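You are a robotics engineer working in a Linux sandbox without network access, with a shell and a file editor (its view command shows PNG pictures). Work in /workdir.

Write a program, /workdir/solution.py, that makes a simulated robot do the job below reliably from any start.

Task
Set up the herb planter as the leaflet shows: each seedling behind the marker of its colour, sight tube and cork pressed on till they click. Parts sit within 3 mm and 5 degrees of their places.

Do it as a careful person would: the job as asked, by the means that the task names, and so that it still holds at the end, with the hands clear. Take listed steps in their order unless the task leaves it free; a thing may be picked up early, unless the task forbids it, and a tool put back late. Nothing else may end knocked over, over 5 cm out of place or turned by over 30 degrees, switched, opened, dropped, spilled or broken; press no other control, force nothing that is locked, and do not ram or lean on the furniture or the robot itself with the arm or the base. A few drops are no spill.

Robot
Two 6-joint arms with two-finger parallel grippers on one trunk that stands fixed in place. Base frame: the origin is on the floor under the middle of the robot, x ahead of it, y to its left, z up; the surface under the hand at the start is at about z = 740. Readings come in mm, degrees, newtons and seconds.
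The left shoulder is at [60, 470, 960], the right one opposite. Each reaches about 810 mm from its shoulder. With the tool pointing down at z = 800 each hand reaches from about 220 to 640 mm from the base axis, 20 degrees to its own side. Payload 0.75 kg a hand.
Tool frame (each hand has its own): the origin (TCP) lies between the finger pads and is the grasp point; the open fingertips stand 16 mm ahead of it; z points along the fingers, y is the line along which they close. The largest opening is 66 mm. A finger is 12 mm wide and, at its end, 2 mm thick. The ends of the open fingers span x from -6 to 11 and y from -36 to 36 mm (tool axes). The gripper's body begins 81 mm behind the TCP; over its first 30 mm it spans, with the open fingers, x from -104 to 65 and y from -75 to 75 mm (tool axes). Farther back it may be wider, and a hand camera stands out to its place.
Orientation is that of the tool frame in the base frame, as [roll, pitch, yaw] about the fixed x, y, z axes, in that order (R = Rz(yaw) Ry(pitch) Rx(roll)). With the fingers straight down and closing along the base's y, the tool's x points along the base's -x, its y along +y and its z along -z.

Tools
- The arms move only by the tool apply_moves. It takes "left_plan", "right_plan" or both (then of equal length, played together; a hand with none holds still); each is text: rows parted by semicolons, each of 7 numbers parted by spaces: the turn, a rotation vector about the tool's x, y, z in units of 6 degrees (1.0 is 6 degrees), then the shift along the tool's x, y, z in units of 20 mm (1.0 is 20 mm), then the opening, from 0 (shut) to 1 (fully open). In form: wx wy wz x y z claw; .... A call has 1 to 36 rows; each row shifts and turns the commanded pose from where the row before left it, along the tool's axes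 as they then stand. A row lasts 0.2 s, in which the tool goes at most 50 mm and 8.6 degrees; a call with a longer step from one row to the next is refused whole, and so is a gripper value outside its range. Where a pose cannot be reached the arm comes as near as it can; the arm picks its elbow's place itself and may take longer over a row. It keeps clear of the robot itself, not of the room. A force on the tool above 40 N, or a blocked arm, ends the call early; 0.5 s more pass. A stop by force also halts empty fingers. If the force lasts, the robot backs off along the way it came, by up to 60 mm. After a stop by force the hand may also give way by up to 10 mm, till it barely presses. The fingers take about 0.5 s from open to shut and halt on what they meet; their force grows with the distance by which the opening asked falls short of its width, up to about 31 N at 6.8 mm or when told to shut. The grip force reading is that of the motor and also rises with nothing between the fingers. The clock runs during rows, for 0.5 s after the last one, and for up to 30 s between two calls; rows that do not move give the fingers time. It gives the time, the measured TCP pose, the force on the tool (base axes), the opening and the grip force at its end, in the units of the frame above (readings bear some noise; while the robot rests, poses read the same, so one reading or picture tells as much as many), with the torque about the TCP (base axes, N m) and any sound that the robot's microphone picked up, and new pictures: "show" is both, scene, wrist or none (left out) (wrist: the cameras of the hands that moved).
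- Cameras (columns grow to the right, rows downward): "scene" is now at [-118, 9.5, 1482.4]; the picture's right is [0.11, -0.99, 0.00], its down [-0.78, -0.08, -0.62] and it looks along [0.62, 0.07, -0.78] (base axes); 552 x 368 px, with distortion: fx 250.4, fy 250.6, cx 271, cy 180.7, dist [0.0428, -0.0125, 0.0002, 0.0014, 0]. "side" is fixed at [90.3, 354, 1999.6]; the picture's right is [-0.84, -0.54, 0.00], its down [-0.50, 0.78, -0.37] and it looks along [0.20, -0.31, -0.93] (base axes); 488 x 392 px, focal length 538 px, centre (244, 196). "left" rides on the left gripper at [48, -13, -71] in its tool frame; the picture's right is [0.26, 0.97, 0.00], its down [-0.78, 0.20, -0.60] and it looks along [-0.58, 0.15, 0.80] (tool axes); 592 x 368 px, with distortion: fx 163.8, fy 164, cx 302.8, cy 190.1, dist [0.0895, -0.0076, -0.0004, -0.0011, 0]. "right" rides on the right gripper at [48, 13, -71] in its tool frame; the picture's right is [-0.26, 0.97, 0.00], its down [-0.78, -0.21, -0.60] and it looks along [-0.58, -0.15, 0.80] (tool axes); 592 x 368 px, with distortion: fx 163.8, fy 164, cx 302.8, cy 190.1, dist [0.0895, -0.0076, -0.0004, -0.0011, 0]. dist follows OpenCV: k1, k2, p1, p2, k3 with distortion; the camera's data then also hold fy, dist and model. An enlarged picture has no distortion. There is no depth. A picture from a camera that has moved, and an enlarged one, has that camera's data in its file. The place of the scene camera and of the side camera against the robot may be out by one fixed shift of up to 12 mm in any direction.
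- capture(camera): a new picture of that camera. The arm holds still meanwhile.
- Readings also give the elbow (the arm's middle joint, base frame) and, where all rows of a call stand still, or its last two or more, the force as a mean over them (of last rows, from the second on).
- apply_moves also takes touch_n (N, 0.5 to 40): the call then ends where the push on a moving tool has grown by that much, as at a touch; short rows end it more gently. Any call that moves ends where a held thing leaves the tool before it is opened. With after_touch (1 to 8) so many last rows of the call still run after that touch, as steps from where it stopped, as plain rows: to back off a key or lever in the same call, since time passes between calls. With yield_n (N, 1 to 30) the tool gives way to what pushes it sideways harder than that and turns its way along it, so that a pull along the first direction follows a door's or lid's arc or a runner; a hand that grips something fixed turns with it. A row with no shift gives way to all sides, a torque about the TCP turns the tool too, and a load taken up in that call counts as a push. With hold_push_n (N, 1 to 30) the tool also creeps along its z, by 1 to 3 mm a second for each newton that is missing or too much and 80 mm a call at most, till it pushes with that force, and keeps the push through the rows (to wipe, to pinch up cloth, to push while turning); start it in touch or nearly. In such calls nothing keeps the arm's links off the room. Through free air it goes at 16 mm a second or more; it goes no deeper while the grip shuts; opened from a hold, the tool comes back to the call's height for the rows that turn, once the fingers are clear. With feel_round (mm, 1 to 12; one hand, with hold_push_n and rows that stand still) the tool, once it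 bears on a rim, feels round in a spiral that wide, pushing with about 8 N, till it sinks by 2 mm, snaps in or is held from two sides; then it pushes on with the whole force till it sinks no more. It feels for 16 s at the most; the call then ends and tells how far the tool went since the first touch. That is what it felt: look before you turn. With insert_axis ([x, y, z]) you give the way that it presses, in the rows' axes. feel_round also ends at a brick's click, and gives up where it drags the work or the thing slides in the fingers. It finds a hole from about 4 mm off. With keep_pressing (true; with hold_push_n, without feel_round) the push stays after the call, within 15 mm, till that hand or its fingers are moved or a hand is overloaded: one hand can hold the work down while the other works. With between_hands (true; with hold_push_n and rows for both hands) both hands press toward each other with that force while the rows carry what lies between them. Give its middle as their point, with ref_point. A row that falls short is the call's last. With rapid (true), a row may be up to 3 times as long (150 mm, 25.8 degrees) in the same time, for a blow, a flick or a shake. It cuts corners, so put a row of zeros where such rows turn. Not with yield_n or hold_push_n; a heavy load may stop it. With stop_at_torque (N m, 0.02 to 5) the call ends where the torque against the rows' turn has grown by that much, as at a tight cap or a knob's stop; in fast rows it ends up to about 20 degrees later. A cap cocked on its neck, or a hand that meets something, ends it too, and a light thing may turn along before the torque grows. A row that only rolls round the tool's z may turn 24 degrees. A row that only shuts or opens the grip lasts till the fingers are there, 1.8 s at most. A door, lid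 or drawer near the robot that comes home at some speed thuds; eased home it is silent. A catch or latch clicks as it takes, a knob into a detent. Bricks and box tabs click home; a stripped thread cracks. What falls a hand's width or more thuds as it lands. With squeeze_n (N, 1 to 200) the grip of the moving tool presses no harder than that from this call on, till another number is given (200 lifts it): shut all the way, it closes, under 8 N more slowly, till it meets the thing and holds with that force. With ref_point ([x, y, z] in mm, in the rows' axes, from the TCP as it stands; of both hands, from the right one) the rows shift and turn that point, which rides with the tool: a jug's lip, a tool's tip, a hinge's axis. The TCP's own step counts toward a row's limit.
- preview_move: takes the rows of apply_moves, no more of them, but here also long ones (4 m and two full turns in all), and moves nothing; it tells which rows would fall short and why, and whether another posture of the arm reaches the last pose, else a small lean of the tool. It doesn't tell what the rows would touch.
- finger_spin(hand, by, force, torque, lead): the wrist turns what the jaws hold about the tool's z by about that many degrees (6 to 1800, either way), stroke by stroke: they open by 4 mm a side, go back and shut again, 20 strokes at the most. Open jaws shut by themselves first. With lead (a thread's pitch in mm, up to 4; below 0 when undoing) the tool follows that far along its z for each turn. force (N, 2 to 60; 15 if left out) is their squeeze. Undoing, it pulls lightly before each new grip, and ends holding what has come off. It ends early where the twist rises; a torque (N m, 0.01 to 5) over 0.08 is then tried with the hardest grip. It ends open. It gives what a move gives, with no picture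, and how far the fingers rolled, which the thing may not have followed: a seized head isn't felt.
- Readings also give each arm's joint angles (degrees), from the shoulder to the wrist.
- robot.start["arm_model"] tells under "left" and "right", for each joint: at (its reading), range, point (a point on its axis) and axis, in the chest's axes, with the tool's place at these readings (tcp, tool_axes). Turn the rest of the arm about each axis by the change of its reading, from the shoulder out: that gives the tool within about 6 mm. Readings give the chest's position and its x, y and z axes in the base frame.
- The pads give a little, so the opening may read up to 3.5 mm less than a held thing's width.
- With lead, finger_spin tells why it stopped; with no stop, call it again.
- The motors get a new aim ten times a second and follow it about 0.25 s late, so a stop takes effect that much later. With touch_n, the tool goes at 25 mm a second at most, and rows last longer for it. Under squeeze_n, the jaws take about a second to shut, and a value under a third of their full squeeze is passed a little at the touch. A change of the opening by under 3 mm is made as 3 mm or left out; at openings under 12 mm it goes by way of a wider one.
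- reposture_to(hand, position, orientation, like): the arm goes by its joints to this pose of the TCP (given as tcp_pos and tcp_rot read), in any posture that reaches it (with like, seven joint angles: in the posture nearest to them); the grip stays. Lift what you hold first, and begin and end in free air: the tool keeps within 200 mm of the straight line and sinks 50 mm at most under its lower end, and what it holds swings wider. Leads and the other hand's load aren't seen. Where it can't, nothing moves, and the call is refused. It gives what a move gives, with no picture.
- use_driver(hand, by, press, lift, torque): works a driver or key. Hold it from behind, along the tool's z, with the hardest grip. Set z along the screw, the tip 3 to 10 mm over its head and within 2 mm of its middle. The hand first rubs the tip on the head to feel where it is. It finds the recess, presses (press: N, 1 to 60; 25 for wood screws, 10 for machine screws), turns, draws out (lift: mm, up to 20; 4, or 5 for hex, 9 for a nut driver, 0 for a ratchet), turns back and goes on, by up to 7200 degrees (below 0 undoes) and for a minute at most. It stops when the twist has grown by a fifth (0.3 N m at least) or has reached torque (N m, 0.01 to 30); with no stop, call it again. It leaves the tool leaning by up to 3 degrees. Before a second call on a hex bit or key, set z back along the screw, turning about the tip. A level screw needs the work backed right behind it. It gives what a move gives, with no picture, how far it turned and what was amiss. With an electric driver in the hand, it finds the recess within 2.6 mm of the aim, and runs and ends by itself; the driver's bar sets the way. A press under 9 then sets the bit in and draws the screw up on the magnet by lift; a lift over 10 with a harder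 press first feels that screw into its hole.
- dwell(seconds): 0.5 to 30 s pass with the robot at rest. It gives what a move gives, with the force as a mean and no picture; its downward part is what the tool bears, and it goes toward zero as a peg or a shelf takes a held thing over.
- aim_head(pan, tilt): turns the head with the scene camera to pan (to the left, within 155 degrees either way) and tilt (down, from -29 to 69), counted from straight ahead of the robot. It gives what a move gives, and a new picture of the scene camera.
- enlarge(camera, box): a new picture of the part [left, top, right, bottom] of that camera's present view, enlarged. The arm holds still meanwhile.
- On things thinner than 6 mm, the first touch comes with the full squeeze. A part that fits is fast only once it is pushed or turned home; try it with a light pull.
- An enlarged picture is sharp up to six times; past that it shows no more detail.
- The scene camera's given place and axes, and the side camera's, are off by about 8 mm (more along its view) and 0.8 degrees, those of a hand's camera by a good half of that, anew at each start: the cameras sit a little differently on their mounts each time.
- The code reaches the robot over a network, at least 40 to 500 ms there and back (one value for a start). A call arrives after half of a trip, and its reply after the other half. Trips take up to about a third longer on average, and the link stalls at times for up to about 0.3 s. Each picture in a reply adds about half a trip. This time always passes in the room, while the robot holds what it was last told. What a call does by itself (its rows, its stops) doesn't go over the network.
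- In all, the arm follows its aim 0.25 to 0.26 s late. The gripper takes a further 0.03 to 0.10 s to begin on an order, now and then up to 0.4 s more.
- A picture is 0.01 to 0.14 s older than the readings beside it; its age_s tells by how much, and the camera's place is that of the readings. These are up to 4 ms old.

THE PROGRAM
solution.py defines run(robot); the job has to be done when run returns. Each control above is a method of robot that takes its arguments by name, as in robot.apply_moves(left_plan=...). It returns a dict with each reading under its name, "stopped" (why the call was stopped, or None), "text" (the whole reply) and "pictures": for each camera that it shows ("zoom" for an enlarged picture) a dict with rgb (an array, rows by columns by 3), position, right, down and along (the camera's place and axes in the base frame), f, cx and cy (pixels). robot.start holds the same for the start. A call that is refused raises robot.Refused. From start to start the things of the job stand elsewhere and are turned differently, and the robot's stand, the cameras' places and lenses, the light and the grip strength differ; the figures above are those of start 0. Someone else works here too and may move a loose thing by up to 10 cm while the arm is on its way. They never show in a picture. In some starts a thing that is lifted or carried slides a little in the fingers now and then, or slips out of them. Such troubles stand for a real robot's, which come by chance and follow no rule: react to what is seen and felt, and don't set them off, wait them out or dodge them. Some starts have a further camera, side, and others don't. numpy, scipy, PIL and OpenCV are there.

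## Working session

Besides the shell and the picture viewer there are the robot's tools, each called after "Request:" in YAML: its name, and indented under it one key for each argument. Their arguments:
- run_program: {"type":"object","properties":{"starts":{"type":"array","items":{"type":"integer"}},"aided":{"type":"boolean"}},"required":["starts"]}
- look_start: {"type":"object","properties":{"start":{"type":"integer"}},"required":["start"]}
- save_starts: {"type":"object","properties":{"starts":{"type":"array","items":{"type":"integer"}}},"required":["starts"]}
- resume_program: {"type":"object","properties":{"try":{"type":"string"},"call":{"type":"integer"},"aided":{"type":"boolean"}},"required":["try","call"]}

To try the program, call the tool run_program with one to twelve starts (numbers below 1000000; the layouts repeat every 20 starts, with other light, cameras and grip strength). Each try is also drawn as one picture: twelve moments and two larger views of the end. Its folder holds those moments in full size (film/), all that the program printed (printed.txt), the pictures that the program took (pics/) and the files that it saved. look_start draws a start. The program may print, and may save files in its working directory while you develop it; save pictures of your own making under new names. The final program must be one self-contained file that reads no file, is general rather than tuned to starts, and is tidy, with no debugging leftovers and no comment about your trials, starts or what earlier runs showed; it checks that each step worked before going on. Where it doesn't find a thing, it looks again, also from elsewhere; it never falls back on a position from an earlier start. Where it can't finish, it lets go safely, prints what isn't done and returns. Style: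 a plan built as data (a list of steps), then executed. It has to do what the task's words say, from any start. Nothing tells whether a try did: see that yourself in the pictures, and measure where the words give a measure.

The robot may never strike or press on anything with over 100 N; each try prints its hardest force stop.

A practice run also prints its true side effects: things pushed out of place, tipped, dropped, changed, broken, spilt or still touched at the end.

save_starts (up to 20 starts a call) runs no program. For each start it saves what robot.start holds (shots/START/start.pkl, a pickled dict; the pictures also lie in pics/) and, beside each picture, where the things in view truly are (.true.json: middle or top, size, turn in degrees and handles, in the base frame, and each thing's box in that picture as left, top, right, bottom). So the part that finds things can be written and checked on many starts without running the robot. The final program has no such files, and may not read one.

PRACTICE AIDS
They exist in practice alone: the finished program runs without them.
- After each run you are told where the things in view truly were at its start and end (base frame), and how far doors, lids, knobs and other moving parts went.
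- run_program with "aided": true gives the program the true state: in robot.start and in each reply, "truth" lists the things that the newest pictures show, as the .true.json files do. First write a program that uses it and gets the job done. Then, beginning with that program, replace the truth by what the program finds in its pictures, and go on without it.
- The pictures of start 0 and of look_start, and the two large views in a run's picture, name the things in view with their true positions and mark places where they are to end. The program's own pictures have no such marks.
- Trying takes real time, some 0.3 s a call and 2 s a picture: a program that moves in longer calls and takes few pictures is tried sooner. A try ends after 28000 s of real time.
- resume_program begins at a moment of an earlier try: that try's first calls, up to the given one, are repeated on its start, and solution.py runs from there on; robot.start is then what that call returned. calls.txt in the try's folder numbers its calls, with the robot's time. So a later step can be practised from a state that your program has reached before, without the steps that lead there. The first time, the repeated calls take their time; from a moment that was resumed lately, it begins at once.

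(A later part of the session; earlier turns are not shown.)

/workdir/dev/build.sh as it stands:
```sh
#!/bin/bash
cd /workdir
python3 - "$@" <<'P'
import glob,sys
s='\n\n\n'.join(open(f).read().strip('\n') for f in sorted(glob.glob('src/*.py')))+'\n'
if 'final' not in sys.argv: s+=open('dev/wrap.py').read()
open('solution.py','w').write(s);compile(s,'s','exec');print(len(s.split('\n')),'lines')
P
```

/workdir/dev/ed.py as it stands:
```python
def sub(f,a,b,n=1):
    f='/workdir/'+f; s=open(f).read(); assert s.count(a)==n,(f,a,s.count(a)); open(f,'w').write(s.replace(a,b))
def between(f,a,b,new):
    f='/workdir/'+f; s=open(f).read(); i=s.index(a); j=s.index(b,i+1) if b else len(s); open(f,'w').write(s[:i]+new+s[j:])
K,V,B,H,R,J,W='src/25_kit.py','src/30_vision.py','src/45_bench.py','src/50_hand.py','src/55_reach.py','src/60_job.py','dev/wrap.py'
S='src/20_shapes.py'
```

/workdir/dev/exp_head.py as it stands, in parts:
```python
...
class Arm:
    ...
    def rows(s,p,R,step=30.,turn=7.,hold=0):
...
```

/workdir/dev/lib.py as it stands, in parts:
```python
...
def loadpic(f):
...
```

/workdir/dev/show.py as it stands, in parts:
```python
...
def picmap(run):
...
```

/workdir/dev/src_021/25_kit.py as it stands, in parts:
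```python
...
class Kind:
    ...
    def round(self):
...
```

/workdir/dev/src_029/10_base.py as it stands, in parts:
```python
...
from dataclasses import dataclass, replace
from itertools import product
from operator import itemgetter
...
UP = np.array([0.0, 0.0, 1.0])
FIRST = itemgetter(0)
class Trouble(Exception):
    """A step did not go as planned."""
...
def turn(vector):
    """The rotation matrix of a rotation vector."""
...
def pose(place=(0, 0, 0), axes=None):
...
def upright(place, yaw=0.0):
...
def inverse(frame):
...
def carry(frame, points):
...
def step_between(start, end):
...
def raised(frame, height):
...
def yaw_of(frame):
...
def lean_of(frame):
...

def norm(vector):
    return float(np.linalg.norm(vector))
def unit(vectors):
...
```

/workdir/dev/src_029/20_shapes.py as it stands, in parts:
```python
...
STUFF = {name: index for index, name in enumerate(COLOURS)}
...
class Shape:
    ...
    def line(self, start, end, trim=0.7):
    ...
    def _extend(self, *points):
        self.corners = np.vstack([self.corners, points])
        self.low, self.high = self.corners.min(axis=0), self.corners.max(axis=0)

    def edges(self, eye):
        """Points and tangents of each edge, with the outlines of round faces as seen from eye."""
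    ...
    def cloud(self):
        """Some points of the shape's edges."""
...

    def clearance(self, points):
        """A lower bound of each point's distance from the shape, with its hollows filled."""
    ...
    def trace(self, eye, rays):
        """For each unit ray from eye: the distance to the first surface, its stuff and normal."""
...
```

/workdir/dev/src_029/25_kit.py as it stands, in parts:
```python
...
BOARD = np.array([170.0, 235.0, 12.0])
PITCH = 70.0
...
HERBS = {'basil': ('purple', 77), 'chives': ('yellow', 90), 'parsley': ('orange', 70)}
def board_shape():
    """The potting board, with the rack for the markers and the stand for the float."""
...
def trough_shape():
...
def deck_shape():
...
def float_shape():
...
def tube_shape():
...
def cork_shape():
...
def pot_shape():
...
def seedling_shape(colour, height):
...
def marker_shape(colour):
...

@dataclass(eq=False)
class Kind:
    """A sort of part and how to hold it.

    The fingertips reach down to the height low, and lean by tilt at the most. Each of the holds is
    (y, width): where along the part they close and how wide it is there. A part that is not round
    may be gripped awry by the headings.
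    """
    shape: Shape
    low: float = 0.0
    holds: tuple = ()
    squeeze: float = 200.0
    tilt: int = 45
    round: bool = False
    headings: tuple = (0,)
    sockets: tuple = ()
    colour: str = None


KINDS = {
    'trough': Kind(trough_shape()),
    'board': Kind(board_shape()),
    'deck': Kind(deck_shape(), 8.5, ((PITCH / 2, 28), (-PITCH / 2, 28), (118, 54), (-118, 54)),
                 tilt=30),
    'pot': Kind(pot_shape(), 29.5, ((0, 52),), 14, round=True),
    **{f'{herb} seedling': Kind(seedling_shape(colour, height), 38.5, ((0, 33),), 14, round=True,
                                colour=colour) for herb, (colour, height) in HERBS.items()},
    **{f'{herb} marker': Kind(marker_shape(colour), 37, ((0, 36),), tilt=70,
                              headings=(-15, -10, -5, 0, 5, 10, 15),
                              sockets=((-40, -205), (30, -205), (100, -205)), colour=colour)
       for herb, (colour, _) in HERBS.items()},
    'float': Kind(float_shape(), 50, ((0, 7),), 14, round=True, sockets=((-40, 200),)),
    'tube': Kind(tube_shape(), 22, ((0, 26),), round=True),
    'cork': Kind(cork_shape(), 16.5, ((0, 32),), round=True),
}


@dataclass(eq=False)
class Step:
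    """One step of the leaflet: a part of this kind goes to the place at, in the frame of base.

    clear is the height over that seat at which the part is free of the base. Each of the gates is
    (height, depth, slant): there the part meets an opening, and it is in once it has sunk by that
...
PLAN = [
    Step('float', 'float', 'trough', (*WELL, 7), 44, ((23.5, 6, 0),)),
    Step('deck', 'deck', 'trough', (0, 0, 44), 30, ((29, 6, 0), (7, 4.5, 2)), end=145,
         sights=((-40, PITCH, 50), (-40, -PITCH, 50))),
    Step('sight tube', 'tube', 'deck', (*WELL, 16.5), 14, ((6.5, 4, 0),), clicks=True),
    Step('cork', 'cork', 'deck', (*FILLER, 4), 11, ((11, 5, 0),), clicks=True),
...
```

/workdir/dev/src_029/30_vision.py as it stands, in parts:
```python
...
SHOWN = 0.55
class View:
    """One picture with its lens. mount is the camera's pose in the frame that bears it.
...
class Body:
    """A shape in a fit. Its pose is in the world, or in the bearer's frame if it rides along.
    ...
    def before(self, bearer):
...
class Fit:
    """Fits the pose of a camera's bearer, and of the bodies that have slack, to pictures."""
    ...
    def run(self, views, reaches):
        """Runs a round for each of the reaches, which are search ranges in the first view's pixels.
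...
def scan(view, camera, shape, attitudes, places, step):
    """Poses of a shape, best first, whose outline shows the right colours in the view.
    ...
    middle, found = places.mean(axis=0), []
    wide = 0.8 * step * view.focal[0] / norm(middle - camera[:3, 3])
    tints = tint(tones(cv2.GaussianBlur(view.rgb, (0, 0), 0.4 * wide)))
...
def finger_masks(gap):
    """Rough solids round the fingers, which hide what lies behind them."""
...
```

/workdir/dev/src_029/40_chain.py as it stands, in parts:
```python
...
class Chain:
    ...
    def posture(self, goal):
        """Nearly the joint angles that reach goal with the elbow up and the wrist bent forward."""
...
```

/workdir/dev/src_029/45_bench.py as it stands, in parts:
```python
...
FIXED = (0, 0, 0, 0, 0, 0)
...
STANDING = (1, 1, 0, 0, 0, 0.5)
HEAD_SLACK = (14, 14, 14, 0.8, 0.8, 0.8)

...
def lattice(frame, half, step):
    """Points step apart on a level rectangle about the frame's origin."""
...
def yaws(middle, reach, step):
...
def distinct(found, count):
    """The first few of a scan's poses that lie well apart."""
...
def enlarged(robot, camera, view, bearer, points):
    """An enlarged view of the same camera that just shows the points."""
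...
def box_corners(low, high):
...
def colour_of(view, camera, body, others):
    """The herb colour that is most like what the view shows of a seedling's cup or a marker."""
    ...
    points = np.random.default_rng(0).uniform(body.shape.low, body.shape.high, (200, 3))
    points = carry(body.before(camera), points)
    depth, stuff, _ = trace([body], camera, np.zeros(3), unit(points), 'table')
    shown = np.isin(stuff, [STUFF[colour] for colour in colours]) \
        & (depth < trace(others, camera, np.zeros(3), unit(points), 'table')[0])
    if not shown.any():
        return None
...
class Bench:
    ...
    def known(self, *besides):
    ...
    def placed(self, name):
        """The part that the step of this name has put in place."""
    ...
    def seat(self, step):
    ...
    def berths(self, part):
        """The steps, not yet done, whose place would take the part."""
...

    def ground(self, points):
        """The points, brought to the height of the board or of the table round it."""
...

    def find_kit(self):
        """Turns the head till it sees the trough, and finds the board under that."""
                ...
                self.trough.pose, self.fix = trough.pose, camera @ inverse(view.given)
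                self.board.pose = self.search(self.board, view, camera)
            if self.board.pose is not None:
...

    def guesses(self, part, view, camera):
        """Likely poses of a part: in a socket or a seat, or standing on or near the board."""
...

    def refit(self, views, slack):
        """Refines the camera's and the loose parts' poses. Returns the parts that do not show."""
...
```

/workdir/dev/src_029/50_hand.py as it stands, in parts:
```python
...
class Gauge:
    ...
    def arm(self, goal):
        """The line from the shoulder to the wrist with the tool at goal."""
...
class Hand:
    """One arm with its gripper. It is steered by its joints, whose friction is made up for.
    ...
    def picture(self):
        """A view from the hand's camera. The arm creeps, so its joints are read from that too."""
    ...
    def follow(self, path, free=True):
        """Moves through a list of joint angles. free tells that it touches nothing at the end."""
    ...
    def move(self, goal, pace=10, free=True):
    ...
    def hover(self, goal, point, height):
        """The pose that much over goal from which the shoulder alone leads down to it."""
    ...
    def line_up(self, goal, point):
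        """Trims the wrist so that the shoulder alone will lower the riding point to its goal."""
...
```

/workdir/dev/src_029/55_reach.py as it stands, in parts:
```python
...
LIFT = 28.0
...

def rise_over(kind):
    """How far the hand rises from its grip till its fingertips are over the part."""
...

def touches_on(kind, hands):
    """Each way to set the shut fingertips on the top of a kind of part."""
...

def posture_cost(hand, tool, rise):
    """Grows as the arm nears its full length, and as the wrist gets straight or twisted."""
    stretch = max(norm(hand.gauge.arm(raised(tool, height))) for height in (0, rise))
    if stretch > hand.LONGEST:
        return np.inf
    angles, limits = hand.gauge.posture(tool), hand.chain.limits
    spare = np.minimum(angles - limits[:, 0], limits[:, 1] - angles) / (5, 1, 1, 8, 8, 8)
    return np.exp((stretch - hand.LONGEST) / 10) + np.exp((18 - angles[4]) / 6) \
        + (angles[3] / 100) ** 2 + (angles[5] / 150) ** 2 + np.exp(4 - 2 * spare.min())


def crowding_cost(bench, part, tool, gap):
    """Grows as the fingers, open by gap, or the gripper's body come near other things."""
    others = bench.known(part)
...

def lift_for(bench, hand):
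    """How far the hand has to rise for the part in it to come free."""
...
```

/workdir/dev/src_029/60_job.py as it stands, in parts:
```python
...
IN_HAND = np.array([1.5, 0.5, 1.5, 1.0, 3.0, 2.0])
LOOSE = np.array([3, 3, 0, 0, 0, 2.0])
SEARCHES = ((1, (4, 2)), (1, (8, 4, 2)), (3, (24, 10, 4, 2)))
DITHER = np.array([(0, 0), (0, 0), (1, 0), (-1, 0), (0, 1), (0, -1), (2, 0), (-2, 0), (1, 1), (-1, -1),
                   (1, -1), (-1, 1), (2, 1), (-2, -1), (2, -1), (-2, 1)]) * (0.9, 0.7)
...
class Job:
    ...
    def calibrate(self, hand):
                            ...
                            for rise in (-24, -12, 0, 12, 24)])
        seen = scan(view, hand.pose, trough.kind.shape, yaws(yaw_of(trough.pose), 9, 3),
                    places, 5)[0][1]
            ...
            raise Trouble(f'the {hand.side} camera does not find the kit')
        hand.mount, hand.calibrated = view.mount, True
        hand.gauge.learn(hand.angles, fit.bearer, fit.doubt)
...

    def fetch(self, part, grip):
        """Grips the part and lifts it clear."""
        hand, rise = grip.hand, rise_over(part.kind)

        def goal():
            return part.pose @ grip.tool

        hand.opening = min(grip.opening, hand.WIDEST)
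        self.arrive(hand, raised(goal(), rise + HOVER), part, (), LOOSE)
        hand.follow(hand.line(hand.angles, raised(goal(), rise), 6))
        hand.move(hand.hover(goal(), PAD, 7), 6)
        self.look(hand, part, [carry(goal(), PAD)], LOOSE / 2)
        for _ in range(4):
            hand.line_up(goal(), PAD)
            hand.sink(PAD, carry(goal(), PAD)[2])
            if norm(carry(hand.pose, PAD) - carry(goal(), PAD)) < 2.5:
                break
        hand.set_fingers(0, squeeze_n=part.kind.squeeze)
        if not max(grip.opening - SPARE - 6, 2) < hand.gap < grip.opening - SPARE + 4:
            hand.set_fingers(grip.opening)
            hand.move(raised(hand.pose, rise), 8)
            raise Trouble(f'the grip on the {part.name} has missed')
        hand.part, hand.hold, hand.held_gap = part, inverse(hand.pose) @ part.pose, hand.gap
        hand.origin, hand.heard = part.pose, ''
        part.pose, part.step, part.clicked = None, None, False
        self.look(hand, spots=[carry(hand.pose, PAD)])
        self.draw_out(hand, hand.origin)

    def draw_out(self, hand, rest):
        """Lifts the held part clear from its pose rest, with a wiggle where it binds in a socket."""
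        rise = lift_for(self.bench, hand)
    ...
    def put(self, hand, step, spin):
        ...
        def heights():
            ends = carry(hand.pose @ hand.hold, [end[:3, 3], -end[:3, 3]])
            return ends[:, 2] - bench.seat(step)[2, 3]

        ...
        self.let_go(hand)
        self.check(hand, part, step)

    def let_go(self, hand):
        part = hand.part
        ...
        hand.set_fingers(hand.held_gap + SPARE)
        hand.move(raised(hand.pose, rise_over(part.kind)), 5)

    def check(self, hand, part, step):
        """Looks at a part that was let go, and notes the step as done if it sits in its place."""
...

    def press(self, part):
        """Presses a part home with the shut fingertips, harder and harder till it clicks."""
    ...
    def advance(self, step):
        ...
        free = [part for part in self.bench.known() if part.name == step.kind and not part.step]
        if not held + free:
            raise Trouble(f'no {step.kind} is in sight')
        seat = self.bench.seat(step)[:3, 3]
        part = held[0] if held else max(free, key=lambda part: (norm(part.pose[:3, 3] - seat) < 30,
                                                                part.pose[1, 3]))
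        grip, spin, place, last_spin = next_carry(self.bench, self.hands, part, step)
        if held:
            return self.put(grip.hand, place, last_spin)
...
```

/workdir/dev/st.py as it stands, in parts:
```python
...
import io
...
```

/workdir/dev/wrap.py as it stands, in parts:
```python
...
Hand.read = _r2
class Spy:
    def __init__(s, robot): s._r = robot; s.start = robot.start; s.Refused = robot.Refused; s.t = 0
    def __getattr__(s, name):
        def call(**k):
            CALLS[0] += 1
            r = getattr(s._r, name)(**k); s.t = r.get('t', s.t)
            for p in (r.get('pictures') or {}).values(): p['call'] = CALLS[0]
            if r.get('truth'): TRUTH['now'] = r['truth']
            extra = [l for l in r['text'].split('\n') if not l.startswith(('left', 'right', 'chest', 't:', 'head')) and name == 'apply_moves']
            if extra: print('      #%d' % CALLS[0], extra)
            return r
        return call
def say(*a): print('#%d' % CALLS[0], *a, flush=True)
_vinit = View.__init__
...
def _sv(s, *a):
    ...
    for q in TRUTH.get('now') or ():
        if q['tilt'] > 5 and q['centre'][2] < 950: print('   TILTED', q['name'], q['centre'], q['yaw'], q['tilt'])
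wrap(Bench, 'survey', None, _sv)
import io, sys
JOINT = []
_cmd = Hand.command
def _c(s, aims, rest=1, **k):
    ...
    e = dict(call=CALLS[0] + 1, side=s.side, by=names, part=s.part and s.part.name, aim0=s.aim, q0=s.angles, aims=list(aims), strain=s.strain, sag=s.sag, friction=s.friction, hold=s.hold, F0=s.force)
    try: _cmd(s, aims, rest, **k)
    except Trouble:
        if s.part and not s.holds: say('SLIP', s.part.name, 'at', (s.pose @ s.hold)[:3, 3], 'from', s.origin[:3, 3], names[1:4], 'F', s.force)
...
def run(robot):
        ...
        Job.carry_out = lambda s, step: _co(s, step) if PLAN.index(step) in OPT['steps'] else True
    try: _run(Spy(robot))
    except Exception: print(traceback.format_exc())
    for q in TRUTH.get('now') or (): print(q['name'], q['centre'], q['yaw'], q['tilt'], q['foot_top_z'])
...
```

```bash
cd /workdir/dev && python3 - <<'E'
from ed import *
# ---- base
sub('src/10_base.py','''def norm(vector):''','''def fallen(frame):
    return lean_of(frame) > 30


def norm(vector):''')
sub(S,'''    def clearance(self, points):''','''    def resting(self, pitch, yaw=0.0):
        """The pose in which the shape, pitched over, lies on the level round the origin."""
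        axes = turn(yaw * UP) @ turn([0, pitch, 0])
        points = self.cloud() @ axes.T
        middle = axes @ (self.low + self.high) / 2
        return pose((*-middle[:2], -points[:, 2].min()), axes) if pitch else pose(axes=axes)

    def clearance(self, points):''')
# ---- kit
between(K,'''    The fingertips reach down''','''@dataclass(eq=False)
class Step''','''    The fingertips reach down to the height low, and lean by tilt at the most. Each of the holds is
    (y, width): where along the part they close and how wide it is there. A part that is not round
    may be gripped awry by the headings. falls are the pitches at which it may lie when it has been
    dropped. floor is the half size and the height of a face on which other parts may land.
    """
    shape: Shape
    low: float = 0.0
    holds: tuple = ()
    squeeze: float = 200.0
    tilt: int = 45
    round: bool = False
    headings: tuple = (0,)
    falls: tuple = ()
    floor: tuple = None
    sockets: tuple = ()
    colour: str = None


KINDS = {
    'trough': Kind(trough_shape(), floor=(30, 146, 4)),
    'board': Kind(board_shape(), floor=(*BOARD[:2], 0)),
    'deck': Kind(deck_shape(), 8.5, ((PITCH / 2, 28), (-PITCH / 2, 28), (118, 54), (-118, 54)),
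                 tilt=30, floor=(30, 145, 15)),
    'pot': Kind(pot_shape(), 29.5, ((0, 52),), 14, round=True, falls=(73, 180)),
    **{f'{herb} seedling': Kind(seedling_shape(colour, height), 38.5, ((0, 33),), 14, round=True,
                                falls=(87,), colour=colour)
       for herb, (colour, height) in HERBS.items()},
    **{f'{herb} marker': Kind(marker_shape(colour), 37, ((0, 36),), tilt=70,
                              headings=(-15, -10, -5, 0, 5, 10, 15), falls=(90,),
                              sockets=((-40, -205), (30, -205), (100, -205)), colour=colour)
       for herb, (colour, _) in HERBS.items()},
    'float': Kind(float_shape(), 50, ((0, 7),), 14, round=True, falls=(90,), sockets=((-40, 200),)),
    'tube': Kind(tube_shape(), 22, ((0, 26),), round=True, falls=(90, 180)),
    'cork': Kind(cork_shape(), 16.5, ((0, 32),), round=True, falls=(90, 180)),
}


''')
# ---- bench
sub(B,'''HEAD_SLACK =''','''ASKEW = (4, 4, 3, 7, 7, 5)
HEAD_SLACK =''')
sub(B,'''    points = carry(body.before(camera), points)
    depth, stuff, _ = trace([body], camera, np.zeros(3), unit(points), 'table')
    shown = np.isin(stuff, [STUFF[colour] for colour in colours]) \\
        & (depth < trace(others, camera, np.zeros(3), unit(points), 'table')[0])
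''','''    points, eye = carry(body.before(camera), points), view.mount[:3, 3]
    depth, stuff, _ = trace([body], camera, eye, unit(points - eye), 'table')
    shown = np.isin(stuff, [STUFF[colour] for colour in colours]) \\
        & (depth < trace(others, camera, eye, unit(points - eye), 'table')[0])
''')
between(B,"    def ground(self","    def find_kit",'''    def ground(self, points, part):
        """The points where they are free for the part, at the height of what it would rest on."""
        points = np.c_[points[:, :2], np.full(len(points), self.board.pose[2, 3] - BOARD[2])]
        others = self.known(part, *self.load(part))
        for other in others:
            if other.kind.floor:
                over = np.abs(carry(inverse(other.pose), points)[:, :2]) < other.kind.floor[:2]
                level = other.pose[2, 3] + other.kind.floor[2]
                points[:, 2] = np.maximum(points[:, 2], level * over.all(axis=1))
        for other in others:
            foot = carry(inverse(other.pose), points + 4 * UP)
            points = points[other.kind.shape.clearance(foot) > 3]
        return points

''')
between(B,"    def guesses(self","    def refit(self",'''    def guesses(self, part, view, camera, area, pitch=0):
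        """Likely poses of a part at this pitch: in a socket or a seat, or loose in the area."""
        shape, yaw = part.kind.shape, yaw_of(self.trough.pose)
        if part is self.trough or part is self.board:
            places = lattice(self.trough.pose, (150, 150), 6)
            return distinct(scan(view, camera, shape, yaws(yaw, 24, 3), places, 6), 5)
        if pitch % 180:
            step, turns = 4, range(0, 360, 12)
        else:
            step, turns = (3, [0]) if part.kind.round else (5, yaw + np.arange(-60, 60.1, 2.5))
        found = distinct(scan(view, camera, shape, [shape.resting(pitch, yaw) for yaw in turns],
                              self.ground(lattice(*area, step), part), step), 4)
        return found if pitch else found + [self.seat(berth) for berth in self.berths(part)] \\
            + [self.board.pose @ pose((*socket, 0)) for socket in part.kind.sockets]

    def trial(self, part, view, camera, frame, slack, reaches=(5, 3, 2)):
        """How well the view shows the part and its load once fitted from frame, and at what pose."""
        load = self.load(part)
        others = [other.body(used=False) for other in self.known(part, *load)]
        body = Body(part.kind.shape, frame, slack, pivot=part.kind.shape.middle)
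        riders = [Body(other.kind.shape, frame @ inverse(part.pose) @ other.pose) for other in load]
        for rider in riders:
            rider.bases = [body]
        fit = Fit(camera, FIXED, others + riders + [body]).run([view], reaches)
        right = body.seen > 12 and part.kind.colour in (None, colour_of(view, camera, body, others))
        return fit.support * right, body.pose

    def search(self, part, view, camera, area=None):
        """The pose at which the view shows the part, if it does: upright, lying or else askew."""
        area, found = area or (self.board.pose, BOARD[:2] + 60), []
        for pitch in (0, *part.kind.falls):
            for frame in self.guesses(part, view, camera, area, pitch):
                support, frame = self.trial(part, view, camera, frame, np.multiply(STANDING, 3))
                found.append((support - 0.05 * bool(pitch), frame))
            if max(found, key=FIRST)[0] > 0.8:
                break
        else:
            for _, frame in sorted(found, key=FIRST)[-5:] if part.kind.holds else ():
                support, frame = self.trial(part, view, camera, frame, ASKEW, (9, 5, 3, 2))
                found.append((support - 0.15, frame))
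        return max([(SHOWN, None)] + found, key=FIRST)[1]

''')
sub(B,"self.board.pose = self.search(self.board, view, camera)","self.board.pose = self.search(self.board, view, camera)")
sub(S,'''        self.low, self.high = self.corners.min(axis=0), self.corners.max(axis=0)
''','''        self.low, self.high = self.corners.min(axis=0), self.corners.max(axis=0)
        self.middle = (self.low + self.high) / 2
''')
sub(S,'''        axes = turn(yaw * UP) @ turn([0, pitch, 0])
        points = self.cloud() @ axes.T
        middle = axes @ (self.low + self.high) / 2
        return pose((*-middle[:2], -points[:, 2].min()), axes) if pitch else pose(axes=axes)
''','''        axes = turn(yaw * UP) @ turn([0, pitch, 0])
        foot = (self.cloud() @ axes[2]).min() if pitch else 0
        return pose((*-axes[:2] @ self.middle, -foot), axes)
''')
# ---- reach
between(R,"def rise_over(kind):","def touches_on",'''def rise_over(part, tool):
    """How far the tool rises from its grip till its fingertips are over the part."""
    top = carry(part.pose, box_corners(part.kind.shape.low, part.kind.shape.high))[:, 2].max()
    return top - carry(tool, FINGER)[:, 2].min() + 8


def grips_on(kind, hands):
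    """Each way to hold a kind of part that stands upright."""
    for hand, (y, width), heading, tilt in product(hands, kind.holds, kind.headings,
                                                   range(10, kind.tilt + 1, 5)):
        axes = tool_axes(heading, tilt)
        place = (0, y, kind.low - (FINGER @ axes[2]).min()) - axes @ PAD * (1, 1, 0)
        yield Grip(hand, pose(place, axes), width + SPARE,
                   ((tilt - 20) / 45) ** 2 + abs(heading) / 12 + abs(y) / 200)


def fallen_grips_on(kind, hands):
    """Each way to hold a kind of part that has fallen over. The fingertips may graze the ground."""
    for hand, (y, width), pitch, heading, tilt in product(hands, kind.holds, kind.falls, (0, 180),
                                                          range(-35, 46, 10)):
        rest, axes = kind.shape.resting(pitch), tool_axes(heading, tilt)
        place = carry(rest, (0, y, kind.low + 6.5)) - axes @ PAD
        place[2] = max(place[2], -(FINGER @ axes[2]).min())
        yield Grip(hand, inverse(rest) @ pose(place, axes), width + SPARE, (tilt / 60) ** 2)


''')
between(R,"def crowding_cost","def lift_for",'''def crowding_cost(bench, part, tool, gap, graze):
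    """Grows as the fingers, open by gap, or the gripper's body come near other things."""
    others = bench.known(part)
    fingers = clearances(bench, fingers_at(raised(tool, graze), min(gap, Hand.WIDEST)), others)
    housing = housing_clearances(bench, tool, others)
    if fingers.min() < 0.8 or housing.min() < 5:
        return np.inf
    return np.exp(-fingers / 2.5).sum() + 2 * np.exp(-housing / 6).sum()


def stances(bench, part, frame, grips, rise):
    """For each grip on the part at frame: its least cost, and the part's spin that gives that."""
    spins = yaws(0, 175, 10) if part.kind.round and abs(frame[2, 2]) > 0.7 else [np.eye(4)]
    table = dict.fromkeys(grips, (np.inf, None))
    for grip in table:
        for cost, spin in sorted(((posture_cost(grip.hand, frame @ spin @ grip.tool, rise), spin)
                                  for spin in spins), key=FIRST):
            if cost >= min(table[grip][0], 30):
                break
            cost += crowding_cost(bench, part, frame @ spin @ grip.tool, grip.opening,
                                  3 * fallen(frame))
            table[grip] = min(table[grip], (cost, spin), key=FIRST)
    return table


def stops(bench, part, lying):
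    """Steps to free places where the part could wait, each with the part's attitude there."""
    kind, shape = part.kind, part.kind.shape
    attitudes = [np.eye(4)] * (not kind.sockets) \\
        + [shape.resting(kind.falls[0], yaw) for yaw in range(0, 360 * lying, 30)]
    places = [(replace(step, name='stop'), np.eye(4)) for step in bench.berths(part) if kind.sockets]
    places += [(Step('stop', part.name, 'board', tuple(spot), 5), attitude) for spot, attitude
               in product(sorted(lattice(np.eye(4), BOARD[:2] - 35, 45), key=norm), attitudes)]
    for step, attitude in places:
        frame, others = bench.seat(step) @ attitude, bench.known(part, bench.placed(step.base))
        edges = np.vstack([carry(other.pose, other.kind.shape.cloud()) for other in others])
        gaps = clearances(bench, carry(frame, shape.cloud()), set(others) - {bench.board})[:-1]
        if min([*gaps, shape.clearance(carry(inverse(frame), edges)).min()]) > 12:
            yield step, attitude


def next_carry(bench, hands, part, step):
    """The best carry toward the step's place: straight there, or to a stop for a new grip.

    Returns the grip, the part's spin in it, the step that it ends with and the attitude there.
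    """
    kind, holders = part.kind, [hand for hand in hands if hand.part is part]
    lying = fallen(holders[0].origin if holders else part.pose)
    grips = [*grips_on(kind, hands), *fallen_grips_on(kind, hands * int(lying))]
    rise = max(kind.shape.high[2] - kind.low + 8, LIFT)
    starts = {Grip(hand, inverse(hand.hold), hand.held_gap + SPARE): (0, np.eye(4))
              for hand in holders} or stances(bench, part, part.pose, grips, rise)
    starts = {grip: start for grip, start in starts.items() if start[0] < np.inf}
    best, rest = (np.inf,), {}
    for tried, (place, attitude) in enumerate(chain([(step, np.eye(4))], stops(bench, part, lying))):
        if best[0] < 3.15 + 0.15 * tried or tried > 120 or not starts:
            break
        table = stances(bench, part, bench.seat(place) @ attitude, [*grips, *starts],
                        max(rise, place.clear + HOVER))
        onward = 2 + min(table[grip][0] + rest[grip] for grip in grips) if rest else 0
        costs = {grip: grip.cost + cost + onward for grip, (cost, _) in table.items()}
        rest = {grip: min(costs[grip], rest.get(grip, np.inf)) for grip in grips}
        for grip, (cost, spin) in starts.items():
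            if cost + costs[grip] < best[0]:
                best = (cost + costs[grip], grip, spin, place, attitude @ table[grip][1])
    if best[0] == np.inf:
        raise Trouble(f'no hand can bring the {part.name} to its place')
    return best[1:]


''')
sub('src/10_base.py',"from itertools import product","from itertools import chain, product")
E
grep -n "chain" ../src/*.py | grep -v "\.chain" | head; cat t16.py | head -40
```

```text
../src/10_base.py:8:from itertools import chain, product
../src/50_hand.py:9:    def __init__(self, chain):
../src/50_hand.py:11:        self.joints, self.tool, self.base = np.zeros(6), np.eye(4), pose(chain.shoulder)
../src/55_reach.py:163:    for tried, (place, attitude) in enumerate(chain([(step, np.eye(4))], stops(bench, part, lying))):
from t14 import *
class R: pass
def world(shift,start=0):
    r=R();r.start=pickle.load(open('/workdir/shots/%d/start.pkl'%start,'rb'))
    b=Bench(r);cnt={}
    for p in b.parts:
        n=p.name.replace(' seedling','').replace(' marker','m');k=cnt.get(n,0);cnt[n]=k+1
        p.pose=pose((*(np.array(LAY[n][k])+shift),752))
    return b,[Hand(r,s) for s in('left','right')]
def desc(T):
    z=T[:3,2];return 'h%.0f t%.0f'%(np.degrees(np.arctan2(-T[0,1],T[1,1])),np.degrees(np.arccos(-z[2])))
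if __name__=='__main__':
  for shift in sorted(set(SHIFT.values())):
    b,H=world(shift);print('shift',shift)
    for h in H: h.angles=h.swing(h.angles,h.home,40)[-1]
    for step in PLAN:
        t=time.time()
        for k in range(3):
            legs=[(first_leg(b,H,p,step),p) for p in sorted([p for p in b.parts if p.name==step.kind and p.step is None],key=lambda p:-p.pose[1,3])[:1]]
            legs=[l for l in legs if l[0]]
            if not legs: print('  ',step.name,'NO WAY');p=[p for p in b.parts if p.name==step.kind and p.step is None][0];p.pose=b.seat(step);p.step=step;break
            leg,p=min(legs,key=lambda l:l[0].cost);h=leg.hand
            A,B=p.pose@leg.grip,b.seat(leg.step)@leg.grip
            print('  ',step.name,'->',leg.step.name,np.array(leg.step.at) if leg.step is not step else '',h.side,'cost %.2f'%leg.cost,desc(A),'y%.0f'%leg.grip[1,3],'%.0f %.0f'%(norm(h.gauge.arm(A)),norm(h.gauge.arm(B))),h.swing(h.angles,A,40)[-1].round(),h.swing(h.angles,B,40)[-1].round(),'%.1fs'%(time.time()-t))
            p.pose=b.seat(leg.step)
            if leg.step is step: p.step=step;break
```

```bash
cd /workdir/dev && python3 - <<'E'
from ed import *
between(R,"def stops(bench, part, lying):","def next_carry",'''def stops(bench, part, lying):
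    """Steps to free places where the part could wait, each with the part's attitude there."""
    kind, shape = part.kind, part.kind.shape
    stands = kind.round or not kind.sockets
    attitudes = [np.eye(4)] * stands \\
        + [shape.resting(kind.falls[0], yaw) for yaw in range(0, 360 * lying, 30)]
    places = [(replace(step, name='stop'), np.eye(4)) for step in bench.berths(part) if not stands]
    places += [(Step('stop', part.name, 'board', tuple(spot), 5), attitude) for spot, attitude
               in product(sorted(lattice(np.eye(4), BOARD[:2] - 35, 45), key=norm), attitudes)]
    for step, attitude in places:
        frame = bench.seat(step) @ attitude
        others = bench.known(part, bench.board, bench.placed(step.base))
        edges = np.vstack([carry(other.pose, other.kind.shape.cloud())
                           for other in [bench.board, *others]])
        gaps = clearances(bench, carry(frame, shape.cloud()), others)[:-1]
        if min([*gaps, shape.clearance(carry(inverse(frame), edges)).min()]) > 12:
            yield step, attitude


''')
between(J,"    def fetch(self","    def draw_out",'''    def fetch(self, part, grip):
        """Grips the part and lifts it clear."""
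        hand, rise = grip.hand, rise_over(part, part.pose @ grip.tool)
        slack = LOOSE + TUMBLED * (lean_of(part.pose) > 2)

        def goal():
            return part.pose @ grip.tool

        hand.opening = min(grip.opening, hand.WIDEST)
        self.arrive(hand, raised(goal(), rise + HOVER), part, (), slack)
        hand.follow(hand.line(hand.angles, raised(goal(), rise), 6))
        hand.move(hand.hover(goal(), PAD, 7), 6)
        self.look(hand, part, [carry(goal(), PAD)], slack / 2)
        for _ in range(4):
            hand.line_up(goal(), PAD)
            hand.sink(PAD, carry(goal(), PAD)[2], 1.5 * fallen(part.pose))
            if norm(carry(hand.pose, PAD) - carry(goal(), PAD)) < 2.5 + fallen(part.pose):
                break
        hand.set_fingers(0, squeeze_n=part.kind.squeeze)
        if not max(grip.opening - SPARE - 6, 2) < hand.gap < grip.opening - SPARE + 4:
            hand.set_fingers(grip.opening)
            hand.move(raised(hand.pose, rise), 8)
            raise Trouble(f'the grip on the {part.name} has missed')
        hand.part, hand.hold, hand.held_gap = part, inverse(hand.pose) @ part.pose, hand.gap
        hand.origin, hand.heard = part.pose, ''
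        part.pose, part.step, part.clicked = None, None, False
        self.look(hand, spots=[carry(hand.pose, PAD)])
        self.draw_out(hand, hand.origin)

''')
sub(J,"LOOSE = np.array([3, 3, 0, 0, 0, 2.0])\n","LOOSE = np.array([3, 3, 0, 0, 0, 2.0])\nTUMBLED = np.array([0, 0, 1.5, 3, 3, 3])\n")
sub(J,"return ends[:, 2] - bench.seat(step)[2, 3]","return ends[:, 2] - (bench.seat(step) @ spin)[2, 3]")
sub(J,"self.check(hand, part, step)\n\n    def let_go","self.check(hand, part, step, spin)\n\n    def let_go")
sub(J,"hand.move(raised(hand.pose, rise_over(part.kind)), 5)","hand.move(raised(hand.pose, rise_over(part, hand.pose)), 5)")
between(J,"    def check(self","    def press(self",'''    def check(self, hand, part, step, spin):
        """Looks at a part that was let go, and notes the step as done if it sits in its place."""
        seat = self.bench.seat(step)

        def settled():
            off = inverse(seat) @ part.pose @ inverse(spin)
            return seat @ upright(off[:3, 3] * (1, 1, 0), yaw_of(off)) @ spin

        part.pose = settled()
        self.look(hand, part, [carry(part.pose, part.kind.low * UP)], (2, 2, 1.5, 0.7, 0.7, 1))
        off, part.pose = step_between(seat @ spin, part.pose), settled()
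        if off[2] > 2.5 + 3 * step.clicks or step.gates and norm(off[:2]) > 4:
            raise Trouble(f'the {part.name} does not sit in its place')
        part.step, part.clicked = step if step in PLAN else None, 'snap' in hand.heard

''')
between(J,"        if not held + free:","        grip, spin, place, last_spin",'''        if not held + free:
            return self.scout(next(part for part in self.bench.parts
                                   if part.name == step.kind and part.pose is None))
        seat = self.bench.seat(step)[:3, 3]
        part = held[0] if held else max(free, key=lambda part: (
            norm(part.pose[:3, 3] - seat) < 30 or fallen(part.pose), part.pose[1, 3]))
''')
sub(J,"    def fetch(self",'''    def scout(self, part):
        """Searches with the hands' cameras, all over the board, for a part that the head misses."""
        for hand, x in product(self.hands, (-140, 0, 140)):
            tile = self.bench.board.pose @ pose((x, 145 * np.sign(hand.chain.shoulder[1]), 0))
            goal = pose(tile[:3, 3] + (-90, 0, 190), tool_axes(0, 0))
            self.arrive(hand, within_reach(hand, goal))
            view = enlarged(self.robot, hand.side, hand.picture(), hand.pose,
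                            carry(tile, box_corners((-90, -150, 0), (90, 150, 0))))
            part.pose = self.bench.search(part, view, hand.pose, (tile, (90, 150)))
            if part.pose is not None:
                return
        raise Trouble(f'no {part.name} is in sight')

    def fetch(self''')
between(J,"        seen = scan(view, hand.pose","        hand.mount, hand.calibrated",'''        found = scan(view, hand.pose, trough.kind.shape, yaws(yaw_of(trough.pose), 12, 3), places, 5)
        bodies = [part.body() for part in self.bench.known()] + [finger_masks(hand.gap)]
        fit = max((Fit(trough.pose @ inverse(seen) @ hand.pose, (8, 8, 8, 3, 3, 3), bodies).run(
            [view], (30, 10, 5, 3)) for seen in distinct(found, 3)), key=lambda fit: fit.support)
        if fit.support < SHOWN + 0.1 or sharpness < 0.3:
            raise Trouble(f'the {hand.side} camera does not find the kit')
''')
sub(V,"wide = 0.8 * step * view.focal[0] / norm(middle - camera[:3, 3])","wide = 0.8 * step * view.focal[0] / norm(middle - (camera @ view.mount)[:3, 3])")
E
cat > t53.py <<'E'
"""planner test for fallen parts"""
from t16 import *
import sys
from multiprocessing import Pool
def one(seed):
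    rng=np.random.default_rng(seed); shifts=sorted(set(SHIFT.values())); shift=shifts[rng.integers(len(shifts))]
    b,H=world(shift); n=[i for i,s in enumerate(PLAN) if s.kind.split()[-1] in KS]; n=n[rng.integers(len(n))]
    for i,step in enumerate(PLAN[:n+1]):
        p=max([p for p in b.parts if p.name==step.kind and p.step is None],key=lambda p:p.pose[1,3])
        if i<n: p.pose=b.seat(step); p.step=step
    sh=p.kind.shape; a,c=p.pose[:3,3],b.seat(step)[:3,3]
    while True:
        pt=a+(c-a)*rng.uniform(0,1)+rng.normal(size=3)*30; pt[2]=752; pitch=p.kind.falls[int(rng.uniform()<0.2)*(len(p.kind.falls)-1)]; yaw=rng.uniform(0,360)
        F=pose(pt)@sh.resting(pitch,yaw)
        if clearances(b,carry(F,sh.cloud())+1.5*UP,b.known(p))[:-1].min()>1 and (abs(carry(inverse(b.board.pose),pt)[:2])<BOARD[:2]-15).all(): break
    p.pose=F; out='%d %s %s at %s pitch %d yaw %d:'%(seed,shift,step.kind,carry(inverse(b.board.pose),pt)[:2].round(),pitch,yaw); t=time.time()
    for k in range(7):
        try: grip,spin,place,last=next_carry(b,H,p,step)
        except Trouble: out+=' NO WAY'; break
        h=grip.hand; A,B=p.pose@spin@grip.tool,b.seat(place)@last@grip.tool
        out+=' | %s %s>%s %s'%(h.side[0],desc(A),desc(B),'seat' if place is step else 'lie' if fallen(last) else 'up')
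        p.pose=b.seat(place)@last
        if place is step: break
    return out+' %.0fs'%(time.time()-t)
KS=sys.argv[1].split(',')
for o in Pool(2).imap(one,range(int(sys.argv[2]),int(sys.argv[3]))): print(o,flush=True)
E
time python3 t53.py marker,seedling,pot,float,tube,cork 0 24
```

```text
0 (50, 50) basil seedling at [-50. -64.] pitch 87 yaw 218: | r h38 t15>h30 t15 lie | l h30 t25>h-155 t62 seat 4s
1 (50, -50) parsley seedling at [-30. -48.] pitch 87 yaw 118: | r h119 t25>h-25 t62 seat 1s
2 (50, 50) pot at [-76.  84.] pitch 73 yaw 67: NO WAY 0s
3 (50, 50) tube at [112. 165.] pitch 90 yaw 172: NO WAY 0s
4 (50, 50) parsley marker at [-11. -31.] pitch 90 yaw 63: | r h64 t25>h60 t25 lie | l h-120 t5>h-60 t5 lie | l h-60 t25>h180 t65 seat 33s
5 (50, 0) basil marker at [-5. 27.] pitch 90 yaw 254: | r h75 t35>h180 t55 up | l h-0 t35>h-0 t35 seat 15s
6 (50, -50) parsley seedling at [-131.  -60.] pitch 87 yaw 244: | r h65 t5>h-0 t5 lie | r h-0 t25>h155 t62 seat 5s
7 (100, 50) basil seedling at [-35. -13.] pitch 87 yaw 223: | r h44 t35>h-175 t52 up | l h-50 t30>h-55 t30 seat 4s
8 (50, 50) pot at [-105.  189.] pitch 73 yaw 217: | l h38 t15>h85 t58 seat 2s
9 (0, 0) chives marker at [ -68. -127.] pitch 90 yaw 309: | r h-50 t15>h-0 t75 seat 1s
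10 (50, 50) parsley marker at [   5. -137.] pitch 90 yaw 50: | r h50 t35>h60 t35 lie | l h-120 t5>h-60 t5 lie | l h-60 t25>h180 t65 seat 39s
11 (0, -100) tube at [ 87. 193.] pitch 90 yaw 294: | l h-66 t25>h-90 t25 lie | r h90 t25>h-175 t65 seat 13s
12 (50, 0) pot at [-105.  211.] pitch 73 yaw 38: | l h38 t33>h-75 t40 seat 2s
13 (100, 50) chives marker at [  14. -130.] pitch 90 yaw 293: NO WAY 0s
14 (0, -50) basil marker at [21. -0.] pitch 90 yaw 271: NO WAY 1s
15 (100, 50) chives seedling at [ -1. -63.] pitch 87 yaw 258: NO WAY 0s
16 (50, -50) parsley seedling at [ -6. -27.] pitch 87 yaw 314: | r h-45 t5>h-15 t92 seat 4s
17 (50, 50) chives marker at [-20. -86.] pitch 90 yaw 30: | r h30 t25>h90 t25 lie | l h90 t5>h-0 t85 seat 18s
18 (100, 50) pot at [ 6. 41.] pitch 180 yaw 331: NO WAY 43s
19 (50, 0) pot at [-61. -49.] pitch 73 yaw 195: | r h-164 t15>h95 t58 seat 6s
20 (100, 50) pot at [ 11. 147.] pitch 180 yaw 35: NO WAY 30s
21 (0, 0) basil marker at [ 7. 12.] pitch 90 yaw 152: | l h-28 t25>h180 t65 seat 1s
22 (50, 50) pot at [-10.  62.] pitch 180 yaw 132: NO WAY 44s
23 (0, -100) chives seedling at [   5. -137.] pitch 87 yaw 72: | r h73 t15>h90 t15 lie | r h90 t25>h-25 t62 seat 12s
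real	2m33.853s
user	4m37.747s
sys	0m0.219s
```

```bash
cd /workdir/dev && python3 - <<'E'
from ed import *
between(R,"def posture_cost","def crowding_cost",'''def posture_cost(hand, tool, rise):
    """Grows as the arm nears its full length, the wrist gets straight or twisted, or the tool flat."""
    stretch = max(norm(hand.gauge.arm(raised(tool, height))) for height in (0, rise))
    if stretch > hand.LONGEST:
        return np.inf
    angles, limits = hand.gauge.posture(tool), hand.chain.limits
    spare = np.minimum(angles - limits[:, 0], limits[:, 1] - angles) / (5, 1, 1, 8, 8, 8)
    return np.exp((stretch - hand.LONGEST) / 10) + np.exp((18 - angles[4]) / 6) \\
        + (angles[3] / 100) ** 2 + (angles[5] / 150) ** 2 + np.exp(4 - 2 * spare.min()) \\
        + (max(128 - lean_of(tool), 0) / 10) ** 2


''')
sub(W,"""            CALLS[0] += 1
            r = getattr(s._r, name)(**k); s.t = r.get('t', s.t)
""","""            CALLS[0] += 1
            cut = DROP.pop('cut', None) if name == 'apply_moves' else None
            if cut:
                key = cut[0] + '_plan'; rows = [q.split() for q in k[key].split(';')]; n = 1 + int(cut[1] * (len(rows) - 1))
                for q in rows[n:]: q[6] = '%.3f' % min(1, (cut[2] + 9) / 66)
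                k[key] = '; '.join(' '.join(q) for q in rows[:n + 3])
            r = getattr(s._r, name)(**k); s.t = r.get('t', s.t)
            if cut: r = dict(r); r['stopped'] = 'forced drop'; r[cut[0] + '_finger_gap'] = 0.0; say('FORCED DROP at row', n, 'of', len(rows))
""")
sub(W,"class Spy:","DROP = {}\nclass Spy:")
sub(W,"""    try: _cmd(s, aims, rest, **k)
""","""    if s.part and DROP.get('now') and names[1] == 'travel':
        DROP['now'] = False; DROP['cut'] = (s.side, DROP['rng'].uniform(), s.held_gap)
    try: _cmd(s, aims, rest, **k)
""")
sub(W,"""    try: _run(Spy(robot))
""","""    if OPT.get('drops'):
        rng = DROP['rng'] = np.random.default_rng(int(abs(robot.start['left_tcp_pos'][0] * robot.start['right_tcp_pos'][1]) * 10) + OPT.get('seed', 0))
        pool = OPT.get('pool') or range(len(PLAN)); chosen = set(rng.choice(pool, OPT['drops'], replace=False)); _co2, gone = Job.carry_out, set()
        def _co3(s, step):
            n = PLAN.index(step)
            if n in gone or s.bench.board.pose is not None and not s.bench.placed(step.base): return True
            DROP['now'] = n in chosen; chosen.discard(n)
            if not _co2(s, step):
                say('STEP FAILED', step.name); gone.add(n); s.succeeds(s.put_back); s.succeeds(s.recover)
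            return True
        Job.carry_out = _co3
    try: _run(Spy(robot))
""")
sub(W,"""        if q['tilt'] > 5 and q['centre'][2] < 950: print('   TILTED', q['name'], q['centre'], q['yaw'], q['tilt'])
""","""        if q['tilt'] > 5 and q['centre'][2] < 950: print('   TILTED', q['name'], q['centre'], q['yaw'], q['tilt'])
    for p in s.known():
        if lean_of(p.pose) > 2: print('   MAPPED', p.name, carry(p.pose, p.kind.shape.middle), 'lean %.0f toward %.0f' % (lean_of(p.pose), np.degrees(np.arctan2(p.pose[1, 2], p.pose[0, 2]))), 'trough', s.trough.pose[:3, 3])
""")
E
echo '{"drops":4}' > opt.json; ./build.sh; python3 - <<'E'
from show import *
from st import *
import time
j,c=state('028_start126',712); b=j.bench
run='/workdir/runs/028_start126'; m=picmap(run)
w=View(loadpic(m[710])); v=View(loadpic(m[711]))
for p in b.parts:
    if p.pose is None:
        t=time.time(); F=b.search(p,v,b.fix@w.given); print(p.name,F,time.time()-t)
E
```

```text
2101 lines
chives marker [[  -0.     -0.91   -0.41  502.07]
 [   0.     -0.41    0.91 -120.48]
 [  -1.      0.      0.    754.  ]
 [   0.      0.      0.      1.  ]] 6.136659860610962
```

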